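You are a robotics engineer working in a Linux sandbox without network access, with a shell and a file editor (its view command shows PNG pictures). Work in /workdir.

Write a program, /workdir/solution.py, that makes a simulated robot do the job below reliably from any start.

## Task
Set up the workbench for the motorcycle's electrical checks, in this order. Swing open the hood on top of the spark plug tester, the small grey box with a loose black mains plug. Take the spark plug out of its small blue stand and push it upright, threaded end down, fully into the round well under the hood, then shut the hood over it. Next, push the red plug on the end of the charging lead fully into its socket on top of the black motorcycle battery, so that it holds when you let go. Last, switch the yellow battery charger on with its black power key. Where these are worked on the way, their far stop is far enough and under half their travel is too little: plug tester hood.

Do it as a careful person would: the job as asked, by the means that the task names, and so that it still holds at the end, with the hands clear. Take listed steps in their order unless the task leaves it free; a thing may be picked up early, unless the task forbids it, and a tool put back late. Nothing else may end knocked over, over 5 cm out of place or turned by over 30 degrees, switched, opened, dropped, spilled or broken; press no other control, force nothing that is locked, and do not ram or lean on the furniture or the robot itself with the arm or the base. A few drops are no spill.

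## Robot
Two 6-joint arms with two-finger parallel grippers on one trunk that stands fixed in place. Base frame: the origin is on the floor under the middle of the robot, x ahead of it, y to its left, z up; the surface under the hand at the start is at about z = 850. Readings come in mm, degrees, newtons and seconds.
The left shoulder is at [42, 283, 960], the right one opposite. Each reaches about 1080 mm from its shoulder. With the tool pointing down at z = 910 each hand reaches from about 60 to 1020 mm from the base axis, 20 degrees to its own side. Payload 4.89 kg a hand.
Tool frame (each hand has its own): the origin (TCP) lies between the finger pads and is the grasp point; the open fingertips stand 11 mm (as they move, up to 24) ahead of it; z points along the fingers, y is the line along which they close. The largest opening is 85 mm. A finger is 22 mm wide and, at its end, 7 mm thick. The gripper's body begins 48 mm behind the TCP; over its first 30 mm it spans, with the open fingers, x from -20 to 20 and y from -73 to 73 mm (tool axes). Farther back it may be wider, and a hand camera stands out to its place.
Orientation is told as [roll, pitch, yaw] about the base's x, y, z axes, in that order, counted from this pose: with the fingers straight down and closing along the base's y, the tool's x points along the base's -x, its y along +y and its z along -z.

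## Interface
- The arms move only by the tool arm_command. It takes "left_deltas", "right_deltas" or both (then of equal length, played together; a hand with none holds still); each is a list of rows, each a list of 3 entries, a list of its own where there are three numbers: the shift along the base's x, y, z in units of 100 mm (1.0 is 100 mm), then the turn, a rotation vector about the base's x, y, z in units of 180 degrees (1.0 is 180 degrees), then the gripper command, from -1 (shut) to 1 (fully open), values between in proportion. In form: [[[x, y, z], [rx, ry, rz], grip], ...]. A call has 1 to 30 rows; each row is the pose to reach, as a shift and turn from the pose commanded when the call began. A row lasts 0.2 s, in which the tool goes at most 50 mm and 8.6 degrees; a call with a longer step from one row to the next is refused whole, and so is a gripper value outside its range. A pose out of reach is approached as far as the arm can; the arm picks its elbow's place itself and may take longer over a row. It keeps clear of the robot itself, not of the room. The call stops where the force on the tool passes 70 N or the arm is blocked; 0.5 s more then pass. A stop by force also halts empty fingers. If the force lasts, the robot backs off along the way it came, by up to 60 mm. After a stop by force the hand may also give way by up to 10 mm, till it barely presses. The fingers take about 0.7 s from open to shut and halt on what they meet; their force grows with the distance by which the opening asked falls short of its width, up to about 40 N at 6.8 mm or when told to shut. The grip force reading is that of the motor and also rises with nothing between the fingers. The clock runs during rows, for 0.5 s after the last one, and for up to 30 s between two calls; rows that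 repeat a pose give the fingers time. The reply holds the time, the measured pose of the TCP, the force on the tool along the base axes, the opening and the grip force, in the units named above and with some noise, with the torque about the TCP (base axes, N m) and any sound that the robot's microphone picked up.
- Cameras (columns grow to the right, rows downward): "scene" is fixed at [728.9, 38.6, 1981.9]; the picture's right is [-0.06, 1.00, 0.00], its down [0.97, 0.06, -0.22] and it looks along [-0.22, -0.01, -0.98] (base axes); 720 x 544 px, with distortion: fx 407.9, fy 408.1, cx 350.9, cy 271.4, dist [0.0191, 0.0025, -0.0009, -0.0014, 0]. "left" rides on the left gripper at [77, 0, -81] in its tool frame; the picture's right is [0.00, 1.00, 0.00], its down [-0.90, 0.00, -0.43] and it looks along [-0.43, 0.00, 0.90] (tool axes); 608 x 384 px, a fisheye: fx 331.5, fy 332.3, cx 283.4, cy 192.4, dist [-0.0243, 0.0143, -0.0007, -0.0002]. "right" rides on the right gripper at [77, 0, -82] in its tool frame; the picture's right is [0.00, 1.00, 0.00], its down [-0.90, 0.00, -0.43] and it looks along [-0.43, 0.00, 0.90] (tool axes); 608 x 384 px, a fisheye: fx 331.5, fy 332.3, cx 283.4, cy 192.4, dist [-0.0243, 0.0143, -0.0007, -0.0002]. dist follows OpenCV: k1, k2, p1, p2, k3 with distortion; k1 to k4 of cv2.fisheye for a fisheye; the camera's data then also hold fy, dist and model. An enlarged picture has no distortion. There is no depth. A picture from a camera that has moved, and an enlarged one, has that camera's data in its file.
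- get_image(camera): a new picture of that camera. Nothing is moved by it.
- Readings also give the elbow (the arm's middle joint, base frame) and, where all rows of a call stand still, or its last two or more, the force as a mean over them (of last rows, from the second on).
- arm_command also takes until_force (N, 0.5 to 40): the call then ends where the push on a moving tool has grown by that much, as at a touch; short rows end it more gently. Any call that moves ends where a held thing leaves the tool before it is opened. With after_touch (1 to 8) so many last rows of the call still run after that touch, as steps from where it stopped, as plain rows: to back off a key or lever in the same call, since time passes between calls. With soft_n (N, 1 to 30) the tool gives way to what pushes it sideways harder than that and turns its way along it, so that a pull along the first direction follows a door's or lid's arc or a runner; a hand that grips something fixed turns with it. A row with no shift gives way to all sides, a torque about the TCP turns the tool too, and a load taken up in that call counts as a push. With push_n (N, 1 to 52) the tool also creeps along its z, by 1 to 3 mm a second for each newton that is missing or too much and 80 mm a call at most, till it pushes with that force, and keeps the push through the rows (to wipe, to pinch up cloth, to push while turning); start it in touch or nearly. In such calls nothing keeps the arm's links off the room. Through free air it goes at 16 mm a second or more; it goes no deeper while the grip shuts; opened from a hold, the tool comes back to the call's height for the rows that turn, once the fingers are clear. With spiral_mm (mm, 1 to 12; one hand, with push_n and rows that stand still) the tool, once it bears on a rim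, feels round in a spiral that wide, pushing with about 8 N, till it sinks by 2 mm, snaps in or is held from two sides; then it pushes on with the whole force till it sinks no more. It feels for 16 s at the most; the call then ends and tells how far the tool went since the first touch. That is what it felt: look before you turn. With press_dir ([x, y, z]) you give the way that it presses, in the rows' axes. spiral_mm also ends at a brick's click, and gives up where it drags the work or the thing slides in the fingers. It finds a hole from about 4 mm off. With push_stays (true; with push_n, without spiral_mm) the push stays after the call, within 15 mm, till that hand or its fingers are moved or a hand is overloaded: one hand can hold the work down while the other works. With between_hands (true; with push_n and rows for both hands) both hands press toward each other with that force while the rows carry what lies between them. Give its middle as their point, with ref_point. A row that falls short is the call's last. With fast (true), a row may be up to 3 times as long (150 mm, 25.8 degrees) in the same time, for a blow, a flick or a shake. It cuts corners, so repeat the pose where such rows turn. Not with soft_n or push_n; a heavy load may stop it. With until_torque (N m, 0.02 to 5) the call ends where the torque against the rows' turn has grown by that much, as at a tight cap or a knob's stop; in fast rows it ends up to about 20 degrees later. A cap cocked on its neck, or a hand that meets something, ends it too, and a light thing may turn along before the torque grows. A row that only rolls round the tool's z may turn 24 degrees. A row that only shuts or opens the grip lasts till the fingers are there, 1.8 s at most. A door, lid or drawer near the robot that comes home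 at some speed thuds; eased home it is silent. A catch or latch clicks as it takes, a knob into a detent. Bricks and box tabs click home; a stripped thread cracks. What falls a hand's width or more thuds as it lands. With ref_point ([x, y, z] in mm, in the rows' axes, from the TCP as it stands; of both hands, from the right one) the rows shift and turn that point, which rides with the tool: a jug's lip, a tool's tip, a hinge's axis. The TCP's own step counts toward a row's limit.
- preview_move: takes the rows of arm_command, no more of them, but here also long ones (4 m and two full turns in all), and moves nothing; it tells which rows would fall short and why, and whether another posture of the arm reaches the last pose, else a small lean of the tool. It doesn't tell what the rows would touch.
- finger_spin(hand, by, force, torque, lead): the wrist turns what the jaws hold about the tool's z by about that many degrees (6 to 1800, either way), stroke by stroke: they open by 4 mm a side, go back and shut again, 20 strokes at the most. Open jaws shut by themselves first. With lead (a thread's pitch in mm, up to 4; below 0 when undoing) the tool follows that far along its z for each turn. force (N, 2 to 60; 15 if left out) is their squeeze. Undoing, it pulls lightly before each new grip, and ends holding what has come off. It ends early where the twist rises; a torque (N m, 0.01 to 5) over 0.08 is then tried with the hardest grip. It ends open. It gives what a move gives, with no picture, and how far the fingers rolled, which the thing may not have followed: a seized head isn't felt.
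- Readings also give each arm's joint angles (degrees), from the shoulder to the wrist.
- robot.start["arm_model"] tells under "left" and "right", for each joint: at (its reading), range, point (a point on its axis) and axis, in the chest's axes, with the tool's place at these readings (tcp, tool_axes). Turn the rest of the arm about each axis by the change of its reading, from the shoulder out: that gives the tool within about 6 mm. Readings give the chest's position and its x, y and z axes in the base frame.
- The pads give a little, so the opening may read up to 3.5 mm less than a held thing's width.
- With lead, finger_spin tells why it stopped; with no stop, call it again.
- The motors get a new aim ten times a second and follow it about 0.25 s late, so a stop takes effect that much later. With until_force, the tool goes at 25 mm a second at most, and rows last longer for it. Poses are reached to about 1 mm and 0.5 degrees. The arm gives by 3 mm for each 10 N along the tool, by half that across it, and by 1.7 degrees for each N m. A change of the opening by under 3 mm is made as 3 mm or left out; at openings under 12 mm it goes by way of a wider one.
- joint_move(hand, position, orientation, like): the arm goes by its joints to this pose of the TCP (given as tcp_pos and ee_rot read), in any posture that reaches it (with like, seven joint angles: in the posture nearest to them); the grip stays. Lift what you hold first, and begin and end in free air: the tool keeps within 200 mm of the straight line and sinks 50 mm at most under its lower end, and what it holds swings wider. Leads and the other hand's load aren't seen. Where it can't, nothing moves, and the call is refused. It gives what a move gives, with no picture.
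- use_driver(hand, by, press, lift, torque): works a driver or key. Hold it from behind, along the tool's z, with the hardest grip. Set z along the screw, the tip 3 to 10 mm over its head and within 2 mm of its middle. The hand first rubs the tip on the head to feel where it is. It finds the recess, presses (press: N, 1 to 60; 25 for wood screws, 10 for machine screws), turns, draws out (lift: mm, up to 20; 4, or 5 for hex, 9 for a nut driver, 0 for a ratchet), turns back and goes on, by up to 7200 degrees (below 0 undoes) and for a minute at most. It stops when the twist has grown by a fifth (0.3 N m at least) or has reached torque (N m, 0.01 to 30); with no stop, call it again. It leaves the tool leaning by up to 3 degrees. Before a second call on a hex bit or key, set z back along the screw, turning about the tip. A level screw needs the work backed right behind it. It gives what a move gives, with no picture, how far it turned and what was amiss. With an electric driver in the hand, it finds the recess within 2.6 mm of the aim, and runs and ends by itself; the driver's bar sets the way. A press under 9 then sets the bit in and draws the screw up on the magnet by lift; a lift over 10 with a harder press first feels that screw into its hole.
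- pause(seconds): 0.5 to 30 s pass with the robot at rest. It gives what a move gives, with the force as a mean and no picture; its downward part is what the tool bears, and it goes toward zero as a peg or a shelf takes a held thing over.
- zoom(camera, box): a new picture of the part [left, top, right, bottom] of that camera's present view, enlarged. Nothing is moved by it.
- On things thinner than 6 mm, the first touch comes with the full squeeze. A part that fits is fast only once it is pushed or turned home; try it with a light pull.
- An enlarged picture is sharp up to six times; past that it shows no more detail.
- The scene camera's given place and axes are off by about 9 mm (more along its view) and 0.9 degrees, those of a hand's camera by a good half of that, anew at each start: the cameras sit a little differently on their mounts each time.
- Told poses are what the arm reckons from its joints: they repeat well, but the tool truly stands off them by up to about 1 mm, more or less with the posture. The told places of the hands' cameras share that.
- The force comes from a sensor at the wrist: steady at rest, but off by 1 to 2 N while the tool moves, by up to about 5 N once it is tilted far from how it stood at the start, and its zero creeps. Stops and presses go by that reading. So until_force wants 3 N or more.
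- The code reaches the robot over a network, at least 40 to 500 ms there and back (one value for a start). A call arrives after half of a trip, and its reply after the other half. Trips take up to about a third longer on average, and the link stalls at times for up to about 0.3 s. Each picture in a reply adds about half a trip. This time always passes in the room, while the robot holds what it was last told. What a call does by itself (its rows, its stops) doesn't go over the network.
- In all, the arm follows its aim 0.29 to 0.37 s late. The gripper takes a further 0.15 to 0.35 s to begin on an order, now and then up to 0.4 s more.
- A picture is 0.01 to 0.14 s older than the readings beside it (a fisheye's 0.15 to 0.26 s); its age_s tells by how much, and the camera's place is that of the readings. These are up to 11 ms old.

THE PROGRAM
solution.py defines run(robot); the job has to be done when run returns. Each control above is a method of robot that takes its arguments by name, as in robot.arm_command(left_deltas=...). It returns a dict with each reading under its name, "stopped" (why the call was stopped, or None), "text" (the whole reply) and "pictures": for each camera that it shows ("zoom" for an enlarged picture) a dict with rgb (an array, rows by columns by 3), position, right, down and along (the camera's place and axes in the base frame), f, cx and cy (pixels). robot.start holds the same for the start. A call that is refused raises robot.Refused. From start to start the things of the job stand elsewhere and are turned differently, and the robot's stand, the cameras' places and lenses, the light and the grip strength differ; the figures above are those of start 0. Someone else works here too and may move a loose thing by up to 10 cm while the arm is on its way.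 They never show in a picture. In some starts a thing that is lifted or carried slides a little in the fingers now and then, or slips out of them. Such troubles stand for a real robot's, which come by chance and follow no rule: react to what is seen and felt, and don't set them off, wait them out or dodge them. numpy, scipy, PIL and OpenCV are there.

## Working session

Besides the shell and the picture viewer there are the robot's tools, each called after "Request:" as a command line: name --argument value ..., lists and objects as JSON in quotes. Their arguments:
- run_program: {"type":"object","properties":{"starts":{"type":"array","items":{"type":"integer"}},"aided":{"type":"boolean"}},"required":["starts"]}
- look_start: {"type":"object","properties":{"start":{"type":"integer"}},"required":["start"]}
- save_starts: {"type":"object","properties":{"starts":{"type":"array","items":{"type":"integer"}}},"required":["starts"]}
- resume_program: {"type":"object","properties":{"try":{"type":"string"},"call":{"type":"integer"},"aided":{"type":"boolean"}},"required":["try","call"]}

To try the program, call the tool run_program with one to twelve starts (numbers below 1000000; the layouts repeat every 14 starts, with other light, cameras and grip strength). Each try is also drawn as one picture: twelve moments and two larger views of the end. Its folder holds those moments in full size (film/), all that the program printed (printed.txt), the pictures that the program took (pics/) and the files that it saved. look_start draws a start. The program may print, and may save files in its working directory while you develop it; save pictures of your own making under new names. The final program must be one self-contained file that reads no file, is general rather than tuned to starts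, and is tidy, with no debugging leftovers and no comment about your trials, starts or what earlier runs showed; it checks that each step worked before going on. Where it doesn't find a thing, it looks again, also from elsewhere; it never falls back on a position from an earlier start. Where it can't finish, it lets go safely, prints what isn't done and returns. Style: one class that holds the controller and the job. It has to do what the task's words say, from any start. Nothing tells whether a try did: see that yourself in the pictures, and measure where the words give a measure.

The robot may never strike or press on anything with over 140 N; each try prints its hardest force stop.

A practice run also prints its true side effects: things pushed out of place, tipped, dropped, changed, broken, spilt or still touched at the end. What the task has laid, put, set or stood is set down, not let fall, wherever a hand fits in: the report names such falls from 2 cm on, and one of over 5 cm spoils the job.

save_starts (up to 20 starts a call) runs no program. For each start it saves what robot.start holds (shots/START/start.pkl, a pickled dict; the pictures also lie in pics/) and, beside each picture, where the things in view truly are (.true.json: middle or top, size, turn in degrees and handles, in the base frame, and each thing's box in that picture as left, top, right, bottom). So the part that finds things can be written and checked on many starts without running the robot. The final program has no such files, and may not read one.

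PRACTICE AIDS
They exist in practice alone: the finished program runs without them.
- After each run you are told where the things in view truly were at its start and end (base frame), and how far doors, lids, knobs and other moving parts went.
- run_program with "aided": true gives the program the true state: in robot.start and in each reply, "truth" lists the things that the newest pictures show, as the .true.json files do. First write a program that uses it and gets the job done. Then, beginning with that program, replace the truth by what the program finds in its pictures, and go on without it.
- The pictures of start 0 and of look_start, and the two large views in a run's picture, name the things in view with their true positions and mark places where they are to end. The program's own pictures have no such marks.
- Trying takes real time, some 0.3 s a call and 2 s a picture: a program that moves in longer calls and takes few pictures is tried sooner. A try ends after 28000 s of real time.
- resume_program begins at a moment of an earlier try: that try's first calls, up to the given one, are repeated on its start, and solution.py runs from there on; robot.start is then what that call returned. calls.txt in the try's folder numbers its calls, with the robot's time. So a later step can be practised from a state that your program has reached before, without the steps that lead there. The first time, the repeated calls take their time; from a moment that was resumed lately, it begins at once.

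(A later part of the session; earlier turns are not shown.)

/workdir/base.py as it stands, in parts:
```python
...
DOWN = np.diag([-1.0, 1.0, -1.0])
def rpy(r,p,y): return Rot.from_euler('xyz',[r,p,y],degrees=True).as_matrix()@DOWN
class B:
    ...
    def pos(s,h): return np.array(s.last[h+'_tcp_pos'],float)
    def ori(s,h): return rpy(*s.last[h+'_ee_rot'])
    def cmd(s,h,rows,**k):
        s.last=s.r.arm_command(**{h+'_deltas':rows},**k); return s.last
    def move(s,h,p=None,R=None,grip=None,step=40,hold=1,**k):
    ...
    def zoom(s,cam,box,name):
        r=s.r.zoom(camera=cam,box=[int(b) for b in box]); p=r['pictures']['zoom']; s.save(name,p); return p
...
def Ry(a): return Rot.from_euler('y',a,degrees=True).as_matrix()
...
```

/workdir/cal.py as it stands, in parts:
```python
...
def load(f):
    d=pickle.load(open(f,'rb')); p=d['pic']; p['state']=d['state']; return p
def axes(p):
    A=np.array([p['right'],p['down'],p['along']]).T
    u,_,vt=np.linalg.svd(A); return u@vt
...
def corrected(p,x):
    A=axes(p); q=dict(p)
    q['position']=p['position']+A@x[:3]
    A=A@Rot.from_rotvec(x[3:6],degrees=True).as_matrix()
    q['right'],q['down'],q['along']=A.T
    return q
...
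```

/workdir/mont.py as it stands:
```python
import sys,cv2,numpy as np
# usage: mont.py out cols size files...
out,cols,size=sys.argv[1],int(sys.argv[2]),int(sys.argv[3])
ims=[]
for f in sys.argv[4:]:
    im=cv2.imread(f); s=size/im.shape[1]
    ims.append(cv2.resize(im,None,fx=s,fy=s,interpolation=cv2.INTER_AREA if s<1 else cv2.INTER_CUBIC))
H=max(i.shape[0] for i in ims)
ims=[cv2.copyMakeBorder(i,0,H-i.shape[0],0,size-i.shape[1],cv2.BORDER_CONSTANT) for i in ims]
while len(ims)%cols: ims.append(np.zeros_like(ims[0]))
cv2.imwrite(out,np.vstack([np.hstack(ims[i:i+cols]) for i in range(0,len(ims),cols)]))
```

View /workdir/tmp/a.png

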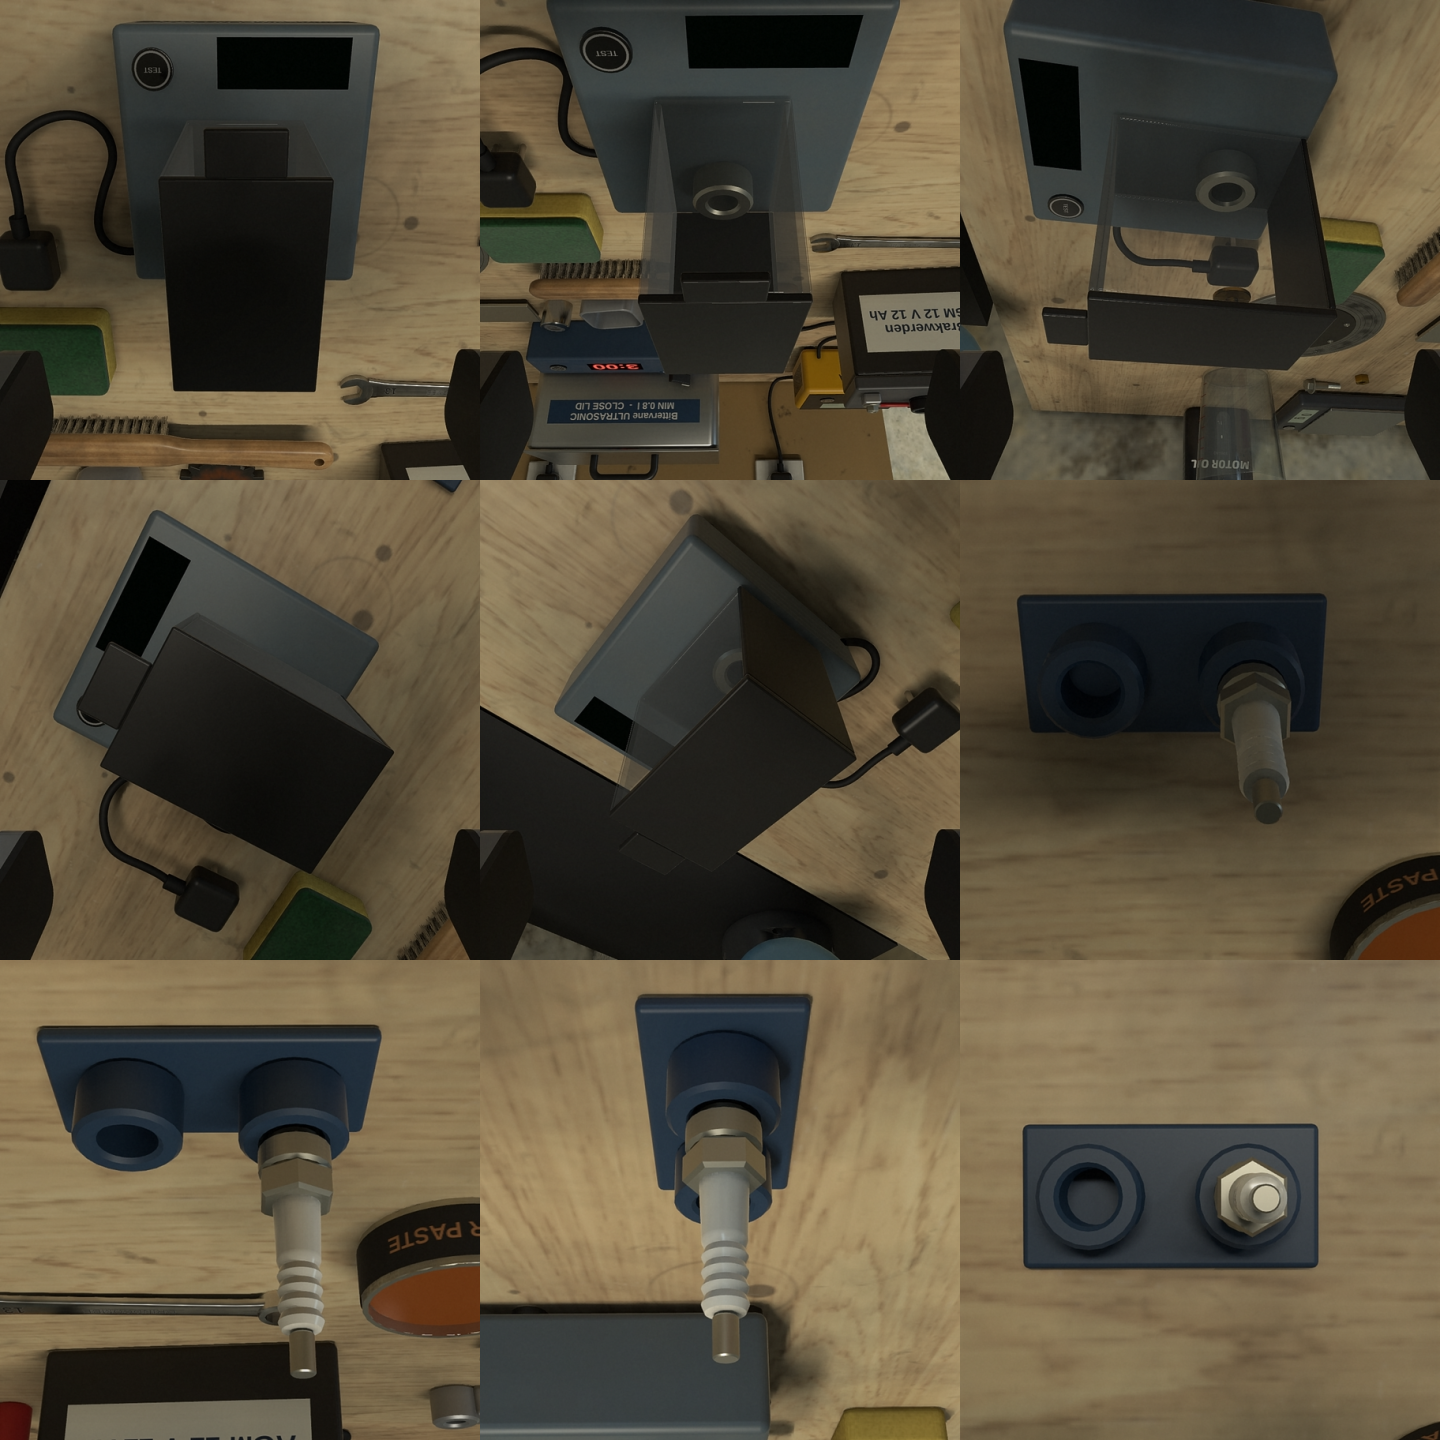

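```bash
cd /workdir && cat > tri.py <<'EOF'
from cal import *
X0=np.load('x0.npy')
def L(n,run='004_start0',x=X0): return corrected(load(f'runs/{run}/{n}.pkl'),x)
def ray(p,u,v):
    d=axes(p)@np.array([(u-p['cx'])/p['f'],(v-p['cy'])/p['f'],1]); return d/np.linalg.norm(d)
def tri(obs):
    A=np.zeros((3,3));b=np.zeros(3)
    for p,u,v in obs:
        d=ray(p,u,v); M=np.eye(3)-np.outer(d,d); A+=M;b+=M@p['position']
    X=np.linalg.solve(A,b)
    return X,[round(float(np.linalg.norm(np.cross(X-p['position'],ray(p,u,v)))),1) for p,u,v in obs]
def onz(p,u,v,z):
    d=ray(p,u,v); return p['position']+d*(z-p['position'][2])/d[2]
def onx(p,u,v,x):
    d=ray(p,u,v); return p['position']+d*(x-p['position'][0])/d[0]
if __name__=='__main__':
    V=[L(f'v{i}') for i in range(9)]
    def o(i,u,v): return (V[i],(u-480*(i%3)+.5)*608/480-.5,(v-480*(i//3)+.5)*608/480-.5)
    print('hood fr -y',tri([o(0,160,179),o(3,101,766),o(2,1089,358)]))
    print('hood fr +y',tri([o(0,333,179),o(3,177,629),o(2,1089,296)]))
    print('hood bk -y',tri([o(0,174,391),o(3,314,873),o(2,1288,369)]))
    print('hood bk +y',tri([o(0,315,391),o(3,393,752),o(2,1336,316)]))
    print('tab -y',tri([o(0,205,130),o(3,78,706),o(2,1045,343)]))
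    print('tab +y',tri([o(0,288,130),o(3,107,643),o(2,1043,311)]))
    print('tab base -y',tri([o(3,123,727),o(2,1087,345)]))
    print('well',tri([o(1,722,201),o(2,1226,189)]), onz(*o(1,692,201),929),onz(*o(1,753,201),929),onz(*o(1,706,201),929),onz(*o(1,739,201),929))
    print('key',tri([o(0,153,69),o(1,607,50),o(2,1066,207)]))
    print('disp',tri([o(0,352,38),o(1,863,16),o(2,1020,59),o(3,149,537)]),tri([o(0,217,89),o(1,689,68),o(2,1081,170)]),tri([o(0,217,38),o(1,685,16),o(2,1033,166)]),tri([o(0,349,89),o(1,849,67),o(2,1080,67),o(3,190,560)]))
    print('box',[onz(*o(0,u,v),908) for u,v in [(113,25),(379,27),(135,279),(353,279)]])
    print('hood foot',tri([o(0,304,121),o(1,790,98),o(2,1116,117)]))
    print('plug top',tri([o(5,1268,812),o(6,303,1373),o(7,726,1356),o(8,1266,1197)]))
    print('stand',tri([o(5,1018,596),o(6,38,1028),o(8,1024,1125)]),tri([o(5,1326,596),o(6,381,1028),o(8,1318,1125)]),onz(*o(8,1024,1268),855),onz(*o(8,1318,1268),855))
    print('cup',tri([o(5,1092,690),o(6,127,1141),o(8,1089,1197)]),[onz(*o(8,u,1197),873) for u in (1037,1054,1061,1124,1141)])
    for n,u,v in [('seat',259,1135),('seat',330,1135),('hexlow',260,1175),('hex',333,1180),('hex top',261,1203),('cer',274,1215),('cer',321,1215),('cer',277,1265),('cer',321,1265),('rib',278,1315),('rib',323,1315),('term',289,1340),('term',316,1340),('top',303,1373)]:
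        print(n,onx(*o(6,u,v),419.5))
EOF
python3 tri.py;  D=runs/004_start0; python3 mont.py tmp/a.png 3 480 $D/w[0-7].png
```

```text
hood fr -y (array([ 334.61,  -81.22, 1013.19]), [0.4, 0.5, 0.1])
hood fr +y (array([ 335.22,  -18.5 , 1012.24]), [0.6, 0.9, 0.3])
hood bk -y (array([ 434.17,  -81.3 , 1012.78]), [0.3, 0.7, 0.5])
hood bk +y (array([ 433.15,  -18.7 , 1013.08]), [0.3, 0.3, 0.2])
tab -y (array([ 316.25,  -63.69, 1013.91]), [0.5, 0.4, 0.6])
tab +y (array([ 316.39,  -35.73, 1012.25]), [0.7, 1.0, 0.6])
tab base -y (array([ 334.64,  -62.32, 1014.16]), [0.7, 0.7])
well (array([397.81, -50.18, 925.43]), [0.4, 0.4]) [392.94 -66.86 929.  ] [393.43 -33.38 929.  ] [393.05 -59.18 929.  ] [393.31 -41.08 929.  ]
key (array([308.02, -98.36, 911.31]), [0.1, 0.6, 0.7])
disp (array([292.74,   4.52, 910.95]), [0.1, 0.3, 0.5, 0.5]) (array([318.06, -64.76, 910.26]), [0.2, 0.2, 0.1]) (array([292.33, -64.56, 911.19]), [0.5, 0.4, 0.3]) (array([318.13,   4.98, 910.72]), [0.6, 0.3, 1.0, 0.7])
box [array([ 286.88, -117.74,  908.  ]), array([287.67,  18.55, 908.  ]), array([ 436.52, -120.03,  908.  ]), array([435.97,  19.8 , 908.  ])]
hood foot (array([335.  , -18.67, 912.69]), [1.0, 1.0, 1.6])
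plug top (array([418.11, 192.23, 936.03]), [0.1, 0.3, 0.4, 0.2])
stand (array([396.34, 125.26, 850.54]), [0.4, 0.6, 0.4]) (array([396.74, 214.78, 850.83]), [0.4, 0.2, 0.3]) [439.55 125.61 855.  ] [439.93 214.31 855.  ]
cup (array([418.  , 147.54, 871.01]), [0.2, 0.1, 0.1]) [array([418.05, 133.18, 873.  ]), array([418.07, 137.94, 873.  ]), array([418.08, 139.89, 873.  ]), array([418.15, 157.53, 873.  ]), array([418.17, 162.29, 873.  ])]
seat [419.5  183.17 868.38]
seat [419.5  202.51 868.51]
hexlow [419.5  183.24 881.16]
hex [419.5  202.48 882.83]
hex top [419.5  183.37 889.69]
cer [419.5  186.66 893.27]
cer [419.5  198.77 893.35]
cer [419.5  187.06 907.49]
cer [419.5  198.03 907.56]
rib [419.5  186.96 920.81]
rib [419.5  197.82 920.88]
term [419.5  189.41 927.18]
term [419.5  195.82 927.21]
top [419.5  192.4  935.28]
```

View /workdir/tmp/a.png

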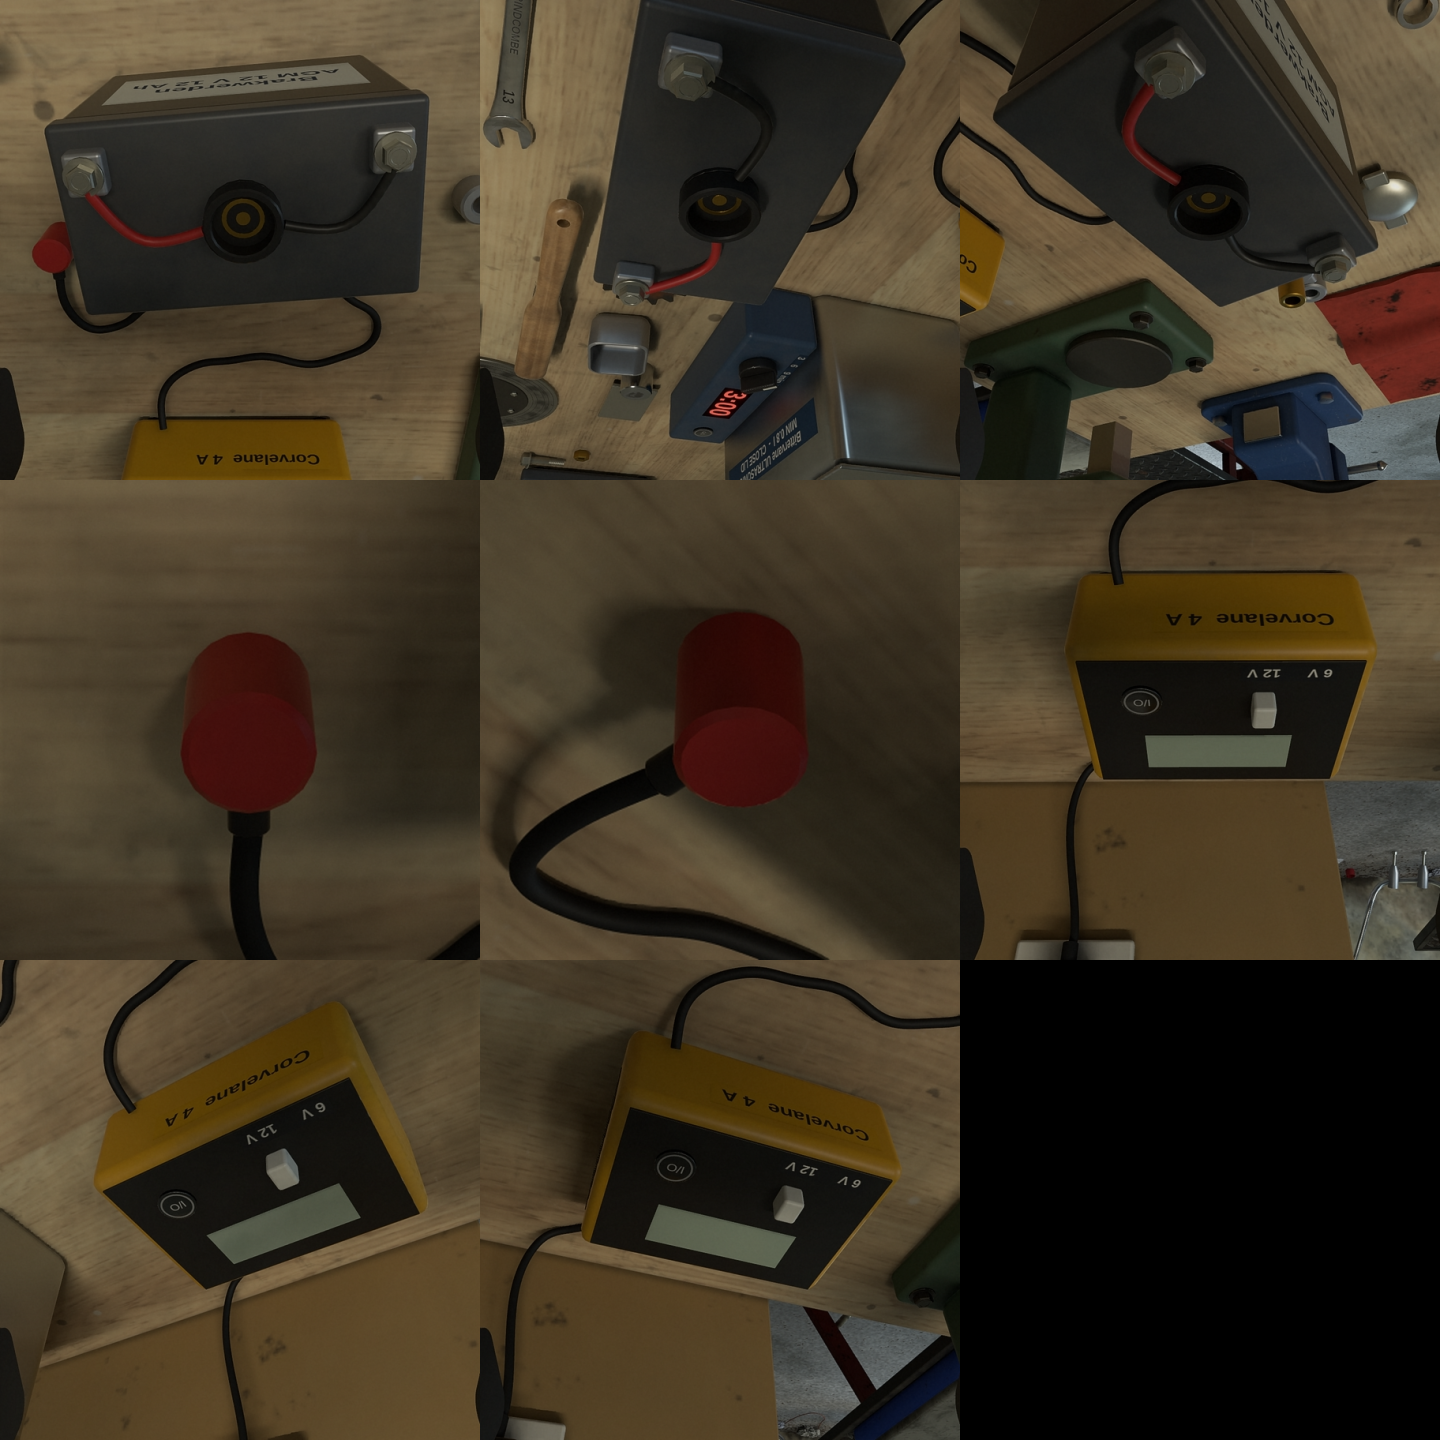

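```bash
cd /workdir && cat > tri2.py <<'EOF'
from tri import *
V=[L(f'w{i}') for i in range(8)]
def o(i,u,v): return (V[i],(u-480*(i%3)+.5)*608/480-.5,(v-480*(i//3)+.5)*608/480-.5)
g=tri([o(0,243,218),o(1,719,200),o(2,1209,199)]); print('gold',g)
print('ring',[onz(*o(0,u,218),g[0][2]) for u in (222,227,237,249,259,264)])
r=tri([o(0,243,228),o(1,720,211),o(2,1208,210)]); print('rim',r,[onz(*o(0,u,228),r[0][2]) for u in (202,213,275,284)])
print('corner',tri([o(0,46,128),o(2,995,107),o(1,594,282)]),tri([o(0,418,291),o(1,904,62)]),[onz(*o(0,u,v),980) for u,v in [(46,128),(429,95),(418,291),(88,314)]])
print('bolts',tri([o(0,79,181),o(1,629,296),o(2,1163,78)]),tri([o(0,398,156),o(1,686,81),o(2,1336,271)]))
p=tri([o(3,249,753),o(4,740,756),o(0,51,253)]); print('red top',p,[onz(*o(3,u,753),p[0][2]) for u in (181,317)],[onz(*o(3,249,633),850)])
print('relief',tri([o(3,249,830),o(4,657,778)]))
print('key',tri([o(5,1141,702),o(6,177,1205),o(7,675,1167)]),[onz(*o(5,u,702),926) for u in (1121,1124,1158,1161)])
print('panel',tri([o(5,1076,660),o(6,103,1191),o(7,631,1108)]),tri([o(5,1367,660),o(6,349,1078),o(7,893,1180)]),tri([o(5,1331,779),o(6,421,1213),o(7,808,1288)]),tri([o(5,1103,779),o(6,205,1288),o(7,593,1242)]))
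print('lcd',tri([o(5,1146,736),o(6,207,1235),o(7,658,1205)]),tri([o(5,1291,736),o(6,340,1184),o(7,796,1237)]),tri([o(5,1286,767),o(6,360,1218),o(7,777,1268)]),tri([o(5,1149,767),o(6,226,1264),o(7,645,1238)]))
print('slider',tri([o(5,1264,718),o(6,286,1177),o(7,789,1212)]))
print('lead',tri([o(5,1118,583),o(6,132,1110),o(7,676,1047)]))
EOF
python3 tri2.py; python3 - <<'EOF'
import pickle,json
d=pickle.load(open('/workdir/runs/003_start0/l_charger.pkl','rb'))
for t in d['state']['truth']: print(t)
EOF
cat runs/004_start0/calls.txt | head -8 | cut -c1-250
```

```text
gold (array([679.95, 154.39, 978.52]), [0.2, 0.1, 0.2])
ring [array([679.77, 145.53, 978.52]), array([679.77, 147.6 , 978.52]), array([679.79, 151.74, 978.52]), array([679.81, 156.71, 978.52]), array([679.83, 160.85, 978.52]), array([679.84, 162.92, 978.52])]
rim (array([680.79, 154.36, 984.57]), [0.8, 0.6, 0.2]) [array([681.57, 137.57, 984.57]), array([681.59, 142.03, 984.57]), array([681.69, 167.19, 984.57]), array([681.71, 170.84, 984.57])]
corner (array([658.24,  75.99, 994.62]), [20.8, 43.0, 23.0]) (array([716.79, 232.31, 974.91]), [0.3, 0.3]) [array([641.39,  78.82, 980.  ]), array([629.58, 223.87, 980.  ]), array([714.12, 230.56, 980.  ]), array([725.38,  84.92, 980.  ])]
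bolts (array([659.33,  91.31, 989.72]), [0.4, 1.2, 1.1]) (array([649.14, 211.99, 989.78]), [0.9, 0.6, 0.4])
red top (array([747.54,  34.16, 877.29]), [0.8, 0.5, 1.3]) [array([748.36,  22.34, 877.29]), array([748.57,  46.32, 877.29])] [array([736.73,  34.55, 850.  ])]
relief (array([768.43,  34.27, 868.95]), [0.2, 0.2])
key (array([932.49, 107.15, 925.03]), [0.1, 0.0, 0.1]) [array([931.46,  96.65, 926.  ]), array([931.47,  98.24, 926.  ]), array([931.59, 116.26, 926.  ]), array([931.6 , 117.86, 926.  ])]
panel (array([904.8 ,  76.86, 922.2 ]), [0.5, 0.3, 0.3]) (array([904.76, 221.69, 922.69]), [0.3, 0.4, 0.1]) (array([1010.97,  222.33,  922.03]), [0.6, 0.3, 0.8]) (array([1007.16,   77.51,  924.29]), [0.6, 0.3, 0.4])
lcd (array([964.45, 106.82, 923.19]), [0.5, 0.3, 0.4]) (array([964.64, 191.45, 923.36]), [0.3, 0.4, 0.5]) (array([993.13, 191.43, 925.58]), [0.2, 0.4, 0.3]) (array([987.93, 106.3 , 928.72]), [1.3, 0.6, 0.9])
slider (array([935.72, 172.63, 934.17]), [0.4, 0.4, 0.4])
lead (array([897.02,  94.26, 869.6 ]), [0.3, 0.2, 0.2])
{'name': 'plug tester hood', 'centre': [385.0, -50.0, 973.0], 'handles': [[325.0, -50.0, 1012.0]], 'moves': 'turns', 'axis': [0.0, 1.0, 0.0], 'pivot': [438.0, -50.0, 912.0], 'now': -0.0, 'shut_open': [0.0, 80.0]}
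{'name': 'spark plug', 'centre': [420.0, 192.0, 896.0], 'size': [20.0, 21.0, 82.0], 'yaw': -90.0, 'tilt': 0, 'foot_top_z': [855.0, 937.0]}
{'name': 'plug tester well', 'top': [400.0, -50.0, 910.0], 'size': [17.0, 17.0], 'yaw': -90.0}
{'name': 'motorcycle battery', 'centre': [682.0, 155.0, 921.0], 'size': [152.0, 89.0, 143.0], 'yaw': -85.0, 'tilt': 0, 'foot_top_z': [850.0, 992.0]}
{'name': 'charger power key', 'centre': [935.0, 108.0, 924.0], 'handles': [[935.0, 108.0, 926.0]], 'moves': 'slides', 'axis': [0.0, 0.0, -1.0], 'now': -0.0, 'shut_open': [0.0, 2.0]}
{'name': 'charger voltage slider', 'centre': [936.0, 173.0, 930.0], 'moves': 'slides', 'axis': [0.0, -1.0, 0.0], 'now': 24.0, 'shut_open': [0.0, 24.0]}
{'name': 'charging lead', 'centre': [821.0, 144.0, 855.0], 'corners': [[839.0, 243.0, 853.0], [807.0, 245.0, 853.0], [770.0, 35.0, 870.0], [900.0, 95.0, 870.0]], 'top_z': 870.0}
{'name': 'charging plug', 'centre': [750.0, 35.0, 865.0], 'size': [24.0, 24.0, 30.0], 'yaw': -90.0, 'tilt': 0, 'foot_top_z': [850.0, 880.0]}
{'name': 'battery charger', 'centre': [960.0, 150.0, 887.0], 'size': [160.0, 120.0, 74.0], 'yaw': -90.0, 'tilt': 0, 'foot_top_z': [850.0, 923.0]}
{'name': 'bath timer dial', 'centre': [812.0, -105.0, 914.0], 'handles': [[812.0, -105.0, 921.0]], 'moves': 'turns', 'axis': [0.0, 0.0, -1.0], 'pivot': [812.0, -105.0, 905.0], 'now': 0.0, 'shut_open': [0.0, 90.0]}
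{'name': 'battery charger plug', 'centre': [1118.0, 50.0, 1030.0], 'size': [36.0, 40.0, 43.0], 'yaw': -90.0, 'tilt': 90, 'foot_top_z': [1010.0, 1050.0]}
{'name': 'ultrasonic bath lid', 'centre': [926.0, -180.0, 1005.0], 'handles': [[880.0, -180.0, 1033.0]], 'moves': 'turns', 'axis': [0.0, 1.0, 0.0], 'pivot': [1012.0, -180.0, 1003.0], 'now': -0.0, 'shut_open': [0.0, 100.0]}
{'name': 'front sprocket', 'centre': [700.0, -70.0, 854.0], 'size': [86.0, 86.0, 9.0], 'yaw': -90.0, 'tilt': 0, 'foot_top_z': [850.0, 859.0]}
{'name': 'battery charger cord', 'centre': [1085.0, 62.0, 897.0], 'corners': [[1107.0, 51.0, 986.0], [1020.0, 110.0, 870.0], [1020.0, 110.0, 870.0], [1105.0, 36.0, 895.0]], 'top_z': 1000.0}
{'name': 'ultrasonic bath', 'centre': [897.0, -180.0, 925.0], 'size': [250.0, 225.0, 150.0], 'yaw': -90.0, 'tilt': 0, 'foot_top_z': [850.0, 1000.0]}
{'name': 'press ram', 'centre': [910.0, 390.0, 1045.0], 'moves': 'slides', 'axis': [0.0, 0.0, -1.0], 'now': 0.0, 'shut_open': [0.0, 36.0]}
1 3.2 s arm_command
2 5.2 s arm_command
3 5.4 s zoom
4 7.6 s arm_command
5 7.8 s zoom
6 11.0 s arm_command
7 11.2 s zoom
8 14.4 s arm_command
```

```bash
cd /workdir && cat >> base.py <<'EOF'
np.set_printoptions(precision=1,suppress=True,linewidth=200)
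def show(b,tag,h='left'):
    r=b.last
    extra=[l for l in r['text'].split('\n') if not l.startswith(('clock','left_','right_','chest','left joints allow','right joints allow'))]
    print(tag,r['clock'],r[h+'_tcp_pos'],r[h+'_ee_rot'],'F',r[h+'_contact_force'],'T',r[h+'_torque'],'w',r[h+'_grip_width'],r[h+'_gripper_force'],r['stopped'],extra)
def G(w): return w/42.5-1
EOF
cat > ex3.py <<'EOF'
def run(robot):
    b=B(robot); h='left'
    b.move('right',[300,-480,1280],rpy(0,0,0))
    piv=np.array([438.,-50,912])
    R0=Ry(-50)@DOWN
    p0=np.array([311.,-50,1021])
    b.move(h,p0+[-30,0,100],R0,grip=G(50)); show(b,'a')
    b.move(h,p0-R0[:,2]*40,R0); show(b,'b')
    b.last=robot.pause(seconds=1); show(b,'b pause')
    b.move(h,p0-R0[:,2]*40,R0); show(b,'b2')
    z=robot.zoom(camera=h,box=[143,90,423,370]); print(z['text']); 
    b.move(h,p0,R0,until_force=5); show(b,'c')
    b.zoom(h,[143,90,423,370],'h0')
    b.move(h,grip=G(24),hold=3); show(b,'grip')
    b.zoom(h,[143,90,423,370],'h1')
    for k in range(4):
        p,R=b.pos(h),b.ori(h)
        rows=[]
        for a in np.arange(4,20.1,4):
            rows.append([list((piv+Ry(a)@(p-piv)-p)/100),[0,a/180,0],b.grip[h]])
        if k==3: rows=rows[:-1]
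        b.cmd(h,rows+[rows[-1]]*2); show(b,'arc%d'%k)
    b.move(h,grip=G(50),hold=3); show(b,'open')
    b.move(h,b.pos(h)-b.ori(h)[:,2]*60); show(b,'back')
    b.move(h,[350,-50,1120],DOWN,grip=1)
    b.zoom(h,[143,52,423,332],'h2')
    b.move(h,[420,192,1120],DOWN,grip=G(40))
    b.move(h,[419.3,192.3,970],DOWN); show(b,'above')
    b.move(h,[419.3,192.3,917],DOWN,step=15); show(b,'at')
    b.zoom(h,[183,130,383,330],'p0')
    b.move(h,grip=-1,hold=3); show(b,'grip')
    b.zoom(h,[183,130,383,330],'p1')
    for k in range(3):
        b.move(h,b.pos(h)+[0,0,8],hold=2); show(b,'lift')
    b.move(h,[419,192,1060],DOWN); show(b,'up')
    b.zoom(h,[183,130,383,330],'p2')
    b.move(h,[399,-50,1060],DOWN); show(b,'over')
    b.move(h,[399,-50,1000],DOWN,step=15); show(b,'over')
    b.zoom(h,[183,130,383,330],'p3')
    b.move(h,[399,-50,965],DOWN,step=3,until_force=5); show(b,'touch')
    b.zoom(h,[183,130,383,330],'p4')
    b.cmd(h,[[[0,0,0],[0,0,0],-1]]*10,push_n=25); show(b,'push')
    b.zoom(h,[183,130,383,330],'p5')
    b.move(h,grip=G(35),hold=3); show(b,'open')
    b.move(h,b.pos(h)+[0,0,60],step=20)
    b.move(h,[350,-50,1100],DOWN,grip=1)
    b.zoom(h,[143,52,423,332],'p6')
EOF
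cat base.py ex3.py > solution.py
```

```text
(no output)
```

Request:
run_program --starts '[0]' --aided true

```text
start 0: the program ran to its end; ended at 60 s after 40 calls; force stops 1, the hardest at 99 N; side effects: none; picture: runs/005_start0/film.png
truly, at the start (base frame, mm): plug tester hood middle [385.0, -50.0, 973.0], turned to -0.0 degrees (shut 0.0, open 80.0); spark plug middle [420.0, 192.0, 896.0], turned -90.0 degrees; plug tester well top [400.0, -50.0, 910.0], turned -90.0 degrees; motorcycle battery middle [682.0, 155.0, 921.0], turned -85.0 degrees; charger power key middle [935.0, 108.0, 924.0], slid to -0.0 (shut 0.0, open 2.0); plug test key middle [310.0, -99.0, 911.0], slid to -0.0 (shut 0.0, open 2.0); spark plug tester middle [364.0, -50.0, 889.0], turned -90.0 degrees; spark plug tester cord middle [391.0, -159.0, 868.0]; spark plug tester plug middle [440.0, -200.0, 871.0], turned -90.0 degrees; sponge middle [530.0, -205.0, 866.0]; spark plug stand middle [420.0, 170.0, 861.0], turned -90.0 degrees; copper paste tin middle [525.0, 260.0, 863.0], turned -90.0 degrees; wire brush middle [625.0, -110.0, 870.0], turned -90.0 degrees
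truly, at the end (base frame, mm): plug tester hood middle [397.0, -67.0, 973.0], turned to -0.0 degrees (shut 0.0, open 80.0); spark plug middle [450.0, 93.0, 858.0], turned 62.0 degrees; plug tester well top [411.0, -70.0, 910.0], turned -102.0 degrees; motorcycle battery middle [682.0, 155.0, 921.0], turned -85.0 degrees; charger power key middle [935.0, 108.0, 924.0], slid to -0.0 (shut 0.0, open 2.0); plug test key middle [313.0, -100.0, 911.0], slid to -0.0 (shut 0.0, open 2.0); spark plug tester middle [376.0, -63.0, 889.0], turned -102.0 degrees; spark plug tester cord middle [385.0, -177.0, 868.0]; spark plug tester plug middle [438.0, -201.0, 871.0], turned -80.0 degrees; sponge middle [530.0, -205.0, 866.0]; spark plug stand middle [420.0, 170.0, 861.0], turned -90.0 degrees; wire brush middle [625.0, -110.0, 870.0], turned -90.0 degrees; spanner middle [580.0, 120.0, 854.0], turned -90.0 degrees; lid middle [540.0, -750.0, 1065.0], turned 180.0 degrees; front sprocket middle [700.0, -70.0, 854.0], turned -90.0 degrees; copper paste tin middle [525.0, 260.0, 863.0], turned -90.0 degrees
truly, parts that move: plug tester hood turns from 0 (shut) to 80 (open) degrees: -0 at the start, -0 to 1.3 on the way, -0 at the end; charger power key slides from 0 (shut) to 2 (open) mm: -0 at the start, -0 to -0 on the way, -0 at the end; plug test key slides from 0 (shut) to 2 (open) mm: -0 at the start, -0 to -0 on the way, -0 at the end; bath timer dial turns from 0 (shut) to 90 (open) degrees: 0 at the start, 0 to 0 on the way, 0 at the end; bronze bush slides from 0 (shut) to 26 (open) mm: 0 at the start, 0 to 0 on the way, 0 at the end
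 24.6 [605.4, -39.9, 1111.3] [-0.1, 27.6, -0.1] F [-0.8, -0.2, 1.4] T [0.01, -0.18, 0.01] w 50.4 0.1 None []
back 25.7 [609.4, -39.3, 1119.3] [-0.2, 27.5, -0.1] F [-0.6, -0.4, 0.9] T [0.04, -0.15, -0.02] w 50.4 0.1 None ['left hand out of reach, approached as far as the arm can: row 1 (row 1: joint 3 at its end (1 is at the shoulder); short by 21.0 mm and 0.0 degrees)']
above 33.0 [419.5, 192.6, 970.3] [0.1, 0.1, 0.1] F [-0.4, 0.5, 0.1] T [-0.08, -0.05, 0.01] w 40.0 0.1 None []
at 34.8 [419.6, 192.4, 917.0] [0.1, 0.1, -0.3] F [-0.5, 0.2, 0.0] T [-0.04, -0.07, 0.02] w 40.0 0.0 None []
grip 37.4 [419.6, 192.5, 917.2] [0.1, 0.1, -0.4] F [-0.6, 0.2, 0.1] T [-0.02, -0.09, 0.02] w 12.5 39.8 None []
lift 39.1 [419.9, 192.4, 925.3] [0.1, 0.1, -0.4] F [-0.1, 0.3, -0.9] T [-0.03, -0.01, -0.01] w 12.5 39.8 None []
lift 40.6 [419.8, 192.5, 932.5] [0.1, 0.1, -0.4] F [-0.3, 0.3, -0.8] T [-0.05, -0.04, 0.0] w 12.5 39.7 None []
lift 42.0 [419.5, 192.5, 941.3] [0.1, 0.1, -0.4] F [-0.7, 0.5, -0.8] T [-0.08, -0.1, -0.01] w 12.5 39.8 None []
up 43.6 [419.1, 191.6, 1059.1] [0.0, 0.1, 0.1] F [0.0, 0.0, -0.9] T [0.0, -0.01, -0.01] w 12.0 40.1 None []
over 46.4 [399.1, -49.5, 1060.7] [0.6, -0.2, 0.2] F [1.4, 5.7, -0.2] T [0.18, -0.2, 0.02] w 12.0 39.5 None []
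over 48.2 [400.9, -45.8, 1045.6] [-1.2, -0.6, -0.4] F [-0.4, 6.6, 2.5] T [0.08, -0.1, -0.07] w 12.0 39.6 stopped in row 6 (left hand): the force on the tool passed its limit at 99 N (the readings are from after the stop); the commanded pose is now the measured one ['stops so far: 1, the hardest at 99 N', 'stopped in row 6 (left hand): the force on the tool passed its limit at 99 N (the readings are from after the stop); the commanded pose is now the measured one']
touch 49.8 [400.5, -45.2, 1044.9] [-1.2, -0.8, -0.4] F [0.6, 4.8, 0.1] T [0.03, -0.01, -0.03] w 12.0 39.7 stopped in row 3 (left hand): the force on the tool changed by as much as was asked; the commanded pose now lies on the row's line, as far along as the tool got ['stops so far: 1, the hardest at 99 N', "stopped in row 3 (left hand): the force on the tool changed by as much as was asked; the commanded pose now lies on the row's line, as far along as the tool got"]
push 52.9 [400.7, -43.5, 1043.7] [-1.6, -0.8, -0.7] F [-5.0, 15.4, 24.1] T [-0.08, 0.19, -0.16] w 12.0 39.8 None ['stops so far: 1, the hardest at 99 N']
open 56.3 [400.6, -43.6, 1043.5] [-1.2, -0.9, -0.8] F [1.3, 4.1, -1.3] T [0.04, -0.06, 0.0] w 36.5 0.0 None ['stops so far: 1, the hardest at 99 N']
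```

```bash
cd /workdir && head -c 4500 runs/005_start0/printed.txt | grep -v '^right_\|^chest' | cut -c1-260; D=runs/005_start0; python3 mont.py tmp/a.png 3 400 $D/h[0-2].png $D/p[0-2].png
```

```text
a 5.8 [284.6, -39.4, 1126.0] [0.1, -48.2, -0.2] F [-0.7, 1.4, -2.9] T [-0.11, -0.38, -0.17] w 50.4 0.0 None ['left hand out of reach, approached as far as the arm can: row 9 (row 9: the arm would meet the other arm; short by 12.0 mm and 2.0 degrees)']
b 6.8 [284.7, -40.3, 1123.0] [0.0, -48.2, -0.2] F [-0.8, 1.5, -2.5] T [-0.12, -0.33, -0.18] w 50.4 0.1 None ['left hand out of reach, approached as far as the arm can: row 1 (row 1: the arm would meet the other arm; short by 23.0 mm and 1.0 degrees)']
b pause 8.5 [284.7, -40.2, 1123.1] [0.0, -48.2, -0.2] F [-0.7, 1.5, -2.6] T [-0.12, -0.33, -0.17] w 50.4 0.1 None []
b2 9.6 [284.6, -40.2, 1123.1] [0.0, -48.2, -0.2] F [-0.7, 1.4, -2.7] T [-0.11, -0.34, -0.16] w 50.4 0.0 None ['left hand out of reach, approached as far as the arm can: row 1 (row 1: the arm would meet the other arm; short by 39.0 mm and 1.0 degrees)']
1.80 times; it has an f, cx and cy of its own
c 11.0 [284.7, -40.2, 1123.1] [0.0, -48.2, -0.2] F [-0.9, 1.4, -2.4] T [-0.11, -0.34, -0.17] w 50.4 0.0 None ['left hand out of reach, approached as far as the arm can: row 1 (row 1: the arm would meet the other arm; short by 35.0 mm and 1.0 degrees)']
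grip 13.4 [284.6, -40.2, 1123.1] [0.0, -48.2, -0.2] F [-0.8, 1.5, -2.5] T [-0.12, -0.34, -0.17] w 24.3 0.0 None []
arc0 16.0 [366.6, -40.3, 1162.8] [-0.2, -28.2, 0.2] F [-0.8, 0.9, -1.9] T [-0.11, -0.22, -0.07] w 24.3 0.0 None []
arc1 18.2 [456.6, -40.0, 1172.0] [-0.2, -8.5, 0.1] F [-0.5, 0.5, -0.5] T [-0.08, -0.09, -0.01] w 24.3 0.1 None []
arc2 20.4 [544.2, -39.7, 1149.6] [-0.1, 11.6, 0.0] F [-0.4, 0.0, 0.6] T [-0.01, -0.08, 0.01] w 24.3 0.1 None []
arc3 22.6 [605.5, -39.9, 1111.3] [-0.1, 27.6, -0.1] F [-0.7, -0.2, 1.6] T [0.01, -0.2, 0.02] w 24.3 0.0 None []
open 24.6 [605.4, -39.9, 1111.3] [-0.1, 27.6, -0.1] F [-0.8, -0.2, 1.4] T [0.01, -0.18, 0.01] w 50.4 0.1 None []
back 25.7 [609.4, -39.3, 1119.3] [-0.2, 27.5, -0.1] F [-0.6, -0.4, 0.9] T [0.04, -0.15, -0.02] w 50.4 0.1 None ['left hand out of reach, approached as far as the arm can: row 1 (row 1: joint 3 at its end (1 is at the shoulder); short by 21.0 mm and 0.0 degrees
above 33.0 [419.5, 192.6, 970.3] [0.1, 0.1, 0.1] F [-0.4, 0.5, 0.1] T [-0.08, -0.05, 0.01] w 40.0 0.1 None []
at 34.8 [419.6, 192.4, 917.0] [0.1, 0.1, -0.3] F [-0.5, 0.2, 0.0] T [-0.04, -0.07, 0.02] w 40.0 0.0 None []
grip 37.4 [419.6, 192.5, 917.2] [0.1, 0.1, -0.4] F [-0.6, 0.2, 0.1] T [-0.02, -0.09, 0.02] w 12.5 39.8 None []
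lift 39.1 [419.9, 192.4, 925.3] [0.1, 0.1, -0.4] F [-0.1, 0.3, -0.9] T [-0.03, -0.01, -0.01] w 12.5 39.8 None []
lift 40.6 [419.8, 192.5, 932.5] [0.1, 0.1, -0.4] F [-0.3, 0.3, -0.8] T [-0.05, -0.04, 0.0] w 12.5 39.7 None []
lift 42.0 [419.5, 192.5, 941.3] [0.1, 0.1, -0.4] F [-0.7, 0.5, -0.8] T [-0.08, -0.1, -0.01] w 12.5 39.8 None []
up 43.6 [419.1, 191.6, 1059.1] [0.0, 0.1, 0.1] F [0.0, 0.0, -0.9] T [0.0, -0.01, -0.01] w 12.0 40.1 None []
over 46.4 [399.1, -49.5, 1060.7] [0.6, -0.2, 0.2] F [1.4, 5.7, -0.2] T [0.18, -0.2, 0.02] w 12.0 39.5 None []
over 48.2 [400.9, -45.8, 1045.6] [-1.2, -0.6, -0.4] F [-0.4, 6.6, 2.5] T [0.08, -0.1, -0.07] w 12.0 39.6 stopped in row 6 (left hand): the force on the tool passed its limit at 99 N (the readings are from after the stop); the commanded pose is now the measured
touch 49.8 [400.5, -45.2, 1044.9] [-1.2, -0.8, -0.4] F [0.6, 4.8, 0.1] T [0.03, -0.01, -0.03] w 12.0 39.7 stopped in row 3 (left hand): the force on the tool changed by as much as was asked; the commanded pose now lies on the row's line, as far along as the to
push 52.9 [400.7, -43.5, 1043.7] [-1.6, -0.8, -0.7] F [-5.0, 15.4, 24.1] T [-0.08, 0.19, -0.16] w 12.0 39.8 None ['stops so far: 1, the hardest at 99 N']
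open 56.3 [400.6, -43.6, 1043.5] [-1.2, -0.9, -0.8] F [1.3, 4.1, -1.3] T [0.04, -0.06, 0.0] w 36.5 0.0 None ['stops so far: 1, the hardest at 99 N']
```

View /workdir/tmp/a.png

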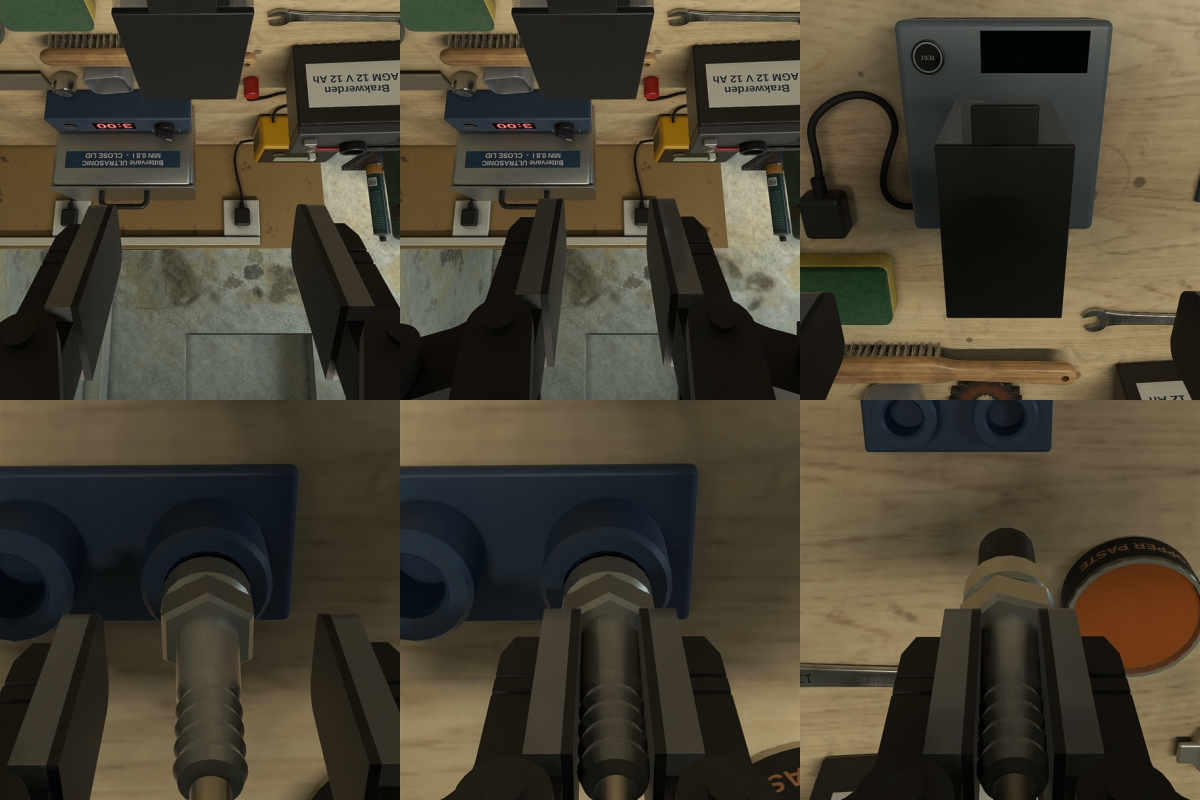

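```bash
cd /workdir && cat >> base.py <<'EOF'
def tr(b,name):
    for t in b.last.get('truth',[]):
        if t['name']==name: return t
def must(b):
    if b.last['stopped'] or 'out of reach' in b.last['text']: raise SystemExit(print('ABORT',b.last['text']))
EOF
cat > ex3.py <<'EOF'
def run(robot):
    b=B(robot); h='right'
    def st(tag):
        r=robot.get_image(camera='scene'); d={t['name']:t for t in r['truth']}
        print('   ',tag,[(n,d[n].get('now'),d[n]['centre'],d[n].get('yaw')) for n in ('plug tester hood','spark plug tester','spark plug') if n in d])
    b.move('left',[420,330,1280],rpy(0,0,0))
    piv=np.array([438.,-50,912])
    R0=Ry(-45)@DOWN
    p0=np.array([311.,-50,1022])
    b.move(h,p0+[-30,0,100],R0,grip=G(50)); show(b,'a',h); must(b)
    b.move(h,p0-R0[:,2]*40,R0); show(b,'b',h); must(b)
    b.last=robot.pause(seconds=1); show(b,'b pause',h)
    b.move(h,p0-R0[:,2]*40,R0); show(b,'b2',h)
    b.move(h,p0,R0,until_force=5); show(b,'c',h); must(b)
    b.zoom(h,[143,90,423,370],'h0')
    b.move(h,grip=G(24),hold=3); show(b,'grip',h)
    b.zoom(h,[143,90,423,370],'h1')
    for k in range(4):
        p,R=b.pos(h),b.ori(h)
        rows=[]
        for a in np.arange(4,20.1,4):
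            rows.append([list((piv+Ry(a)@(p-piv)-p)/100),[0,a/180,0],b.grip[h]])
        if k==3: rows=rows[:-1]
        b.cmd(h,rows+[rows[-1]]*2); show(b,'arc%d'%k,h); must(b); st('arc')
    b.move(h,grip=G(50),hold=3); show(b,'open',h); st('open')
    b.move(h,b.pos(h)-b.ori(h)[:,2]*60); show(b,'back',h)
    b.move(h,[450,-330,1280],DOWN,grip=1); st('away')
    h='left'
    b.move(h,[350,-50,1120],DOWN,grip=1); must(b)
    b.zoom(h,[143,52,423,332],'h2')
    b.move(h,[420,192,1120],DOWN,grip=G(40))
    b.move(h,[419.3,192.3,970],DOWN)
    b.move(h,[419.3,192.3,917],DOWN,step=15); show(b,'at')
    b.move(h,grip=-1,hold=3); show(b,'grip')
    b.move(h,b.pos(h)+[0,0,25],step=8,hold=2); show(b,'lift')
    b.move(h,[399,192,1030],DOWN); show(b,'up')
    b.move(h,[370,80,1030],DOWN); must(b)
    b.move(h,[370,-50,1030],DOWN,until_force=5); show(b,'over'); must(b)
    b.move(h,[399,-50,1000],DOWN,step=15,until_force=5); show(b,'over'); must(b)
    b.zoom(h,[183,130,383,330],'p3')
    b.move(h,[399,-50,965],DOWN,step=3,until_force=5); show(b,'touch'); st('touch')
    b.zoom(h,[183,130,383,330],'p4')
    b.cmd(h,[[[0,0,0],[0,0,0],-1]]*10,push_n=25); show(b,'push'); st('push')
    b.zoom(h,[183,130,383,330],'p5')
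    b.move(h,grip=G(35),hold=3); show(b,'open')
    b.move(h,b.pos(h)+[0,0,60],step=20)
    b.move(h,[350,-50,1100],DOWN,grip=1)
    b.zoom(h,[143,52,423,332],'p6')
EOF
cat base.py ex3.py > solution.py
```

```text
(no output)
```

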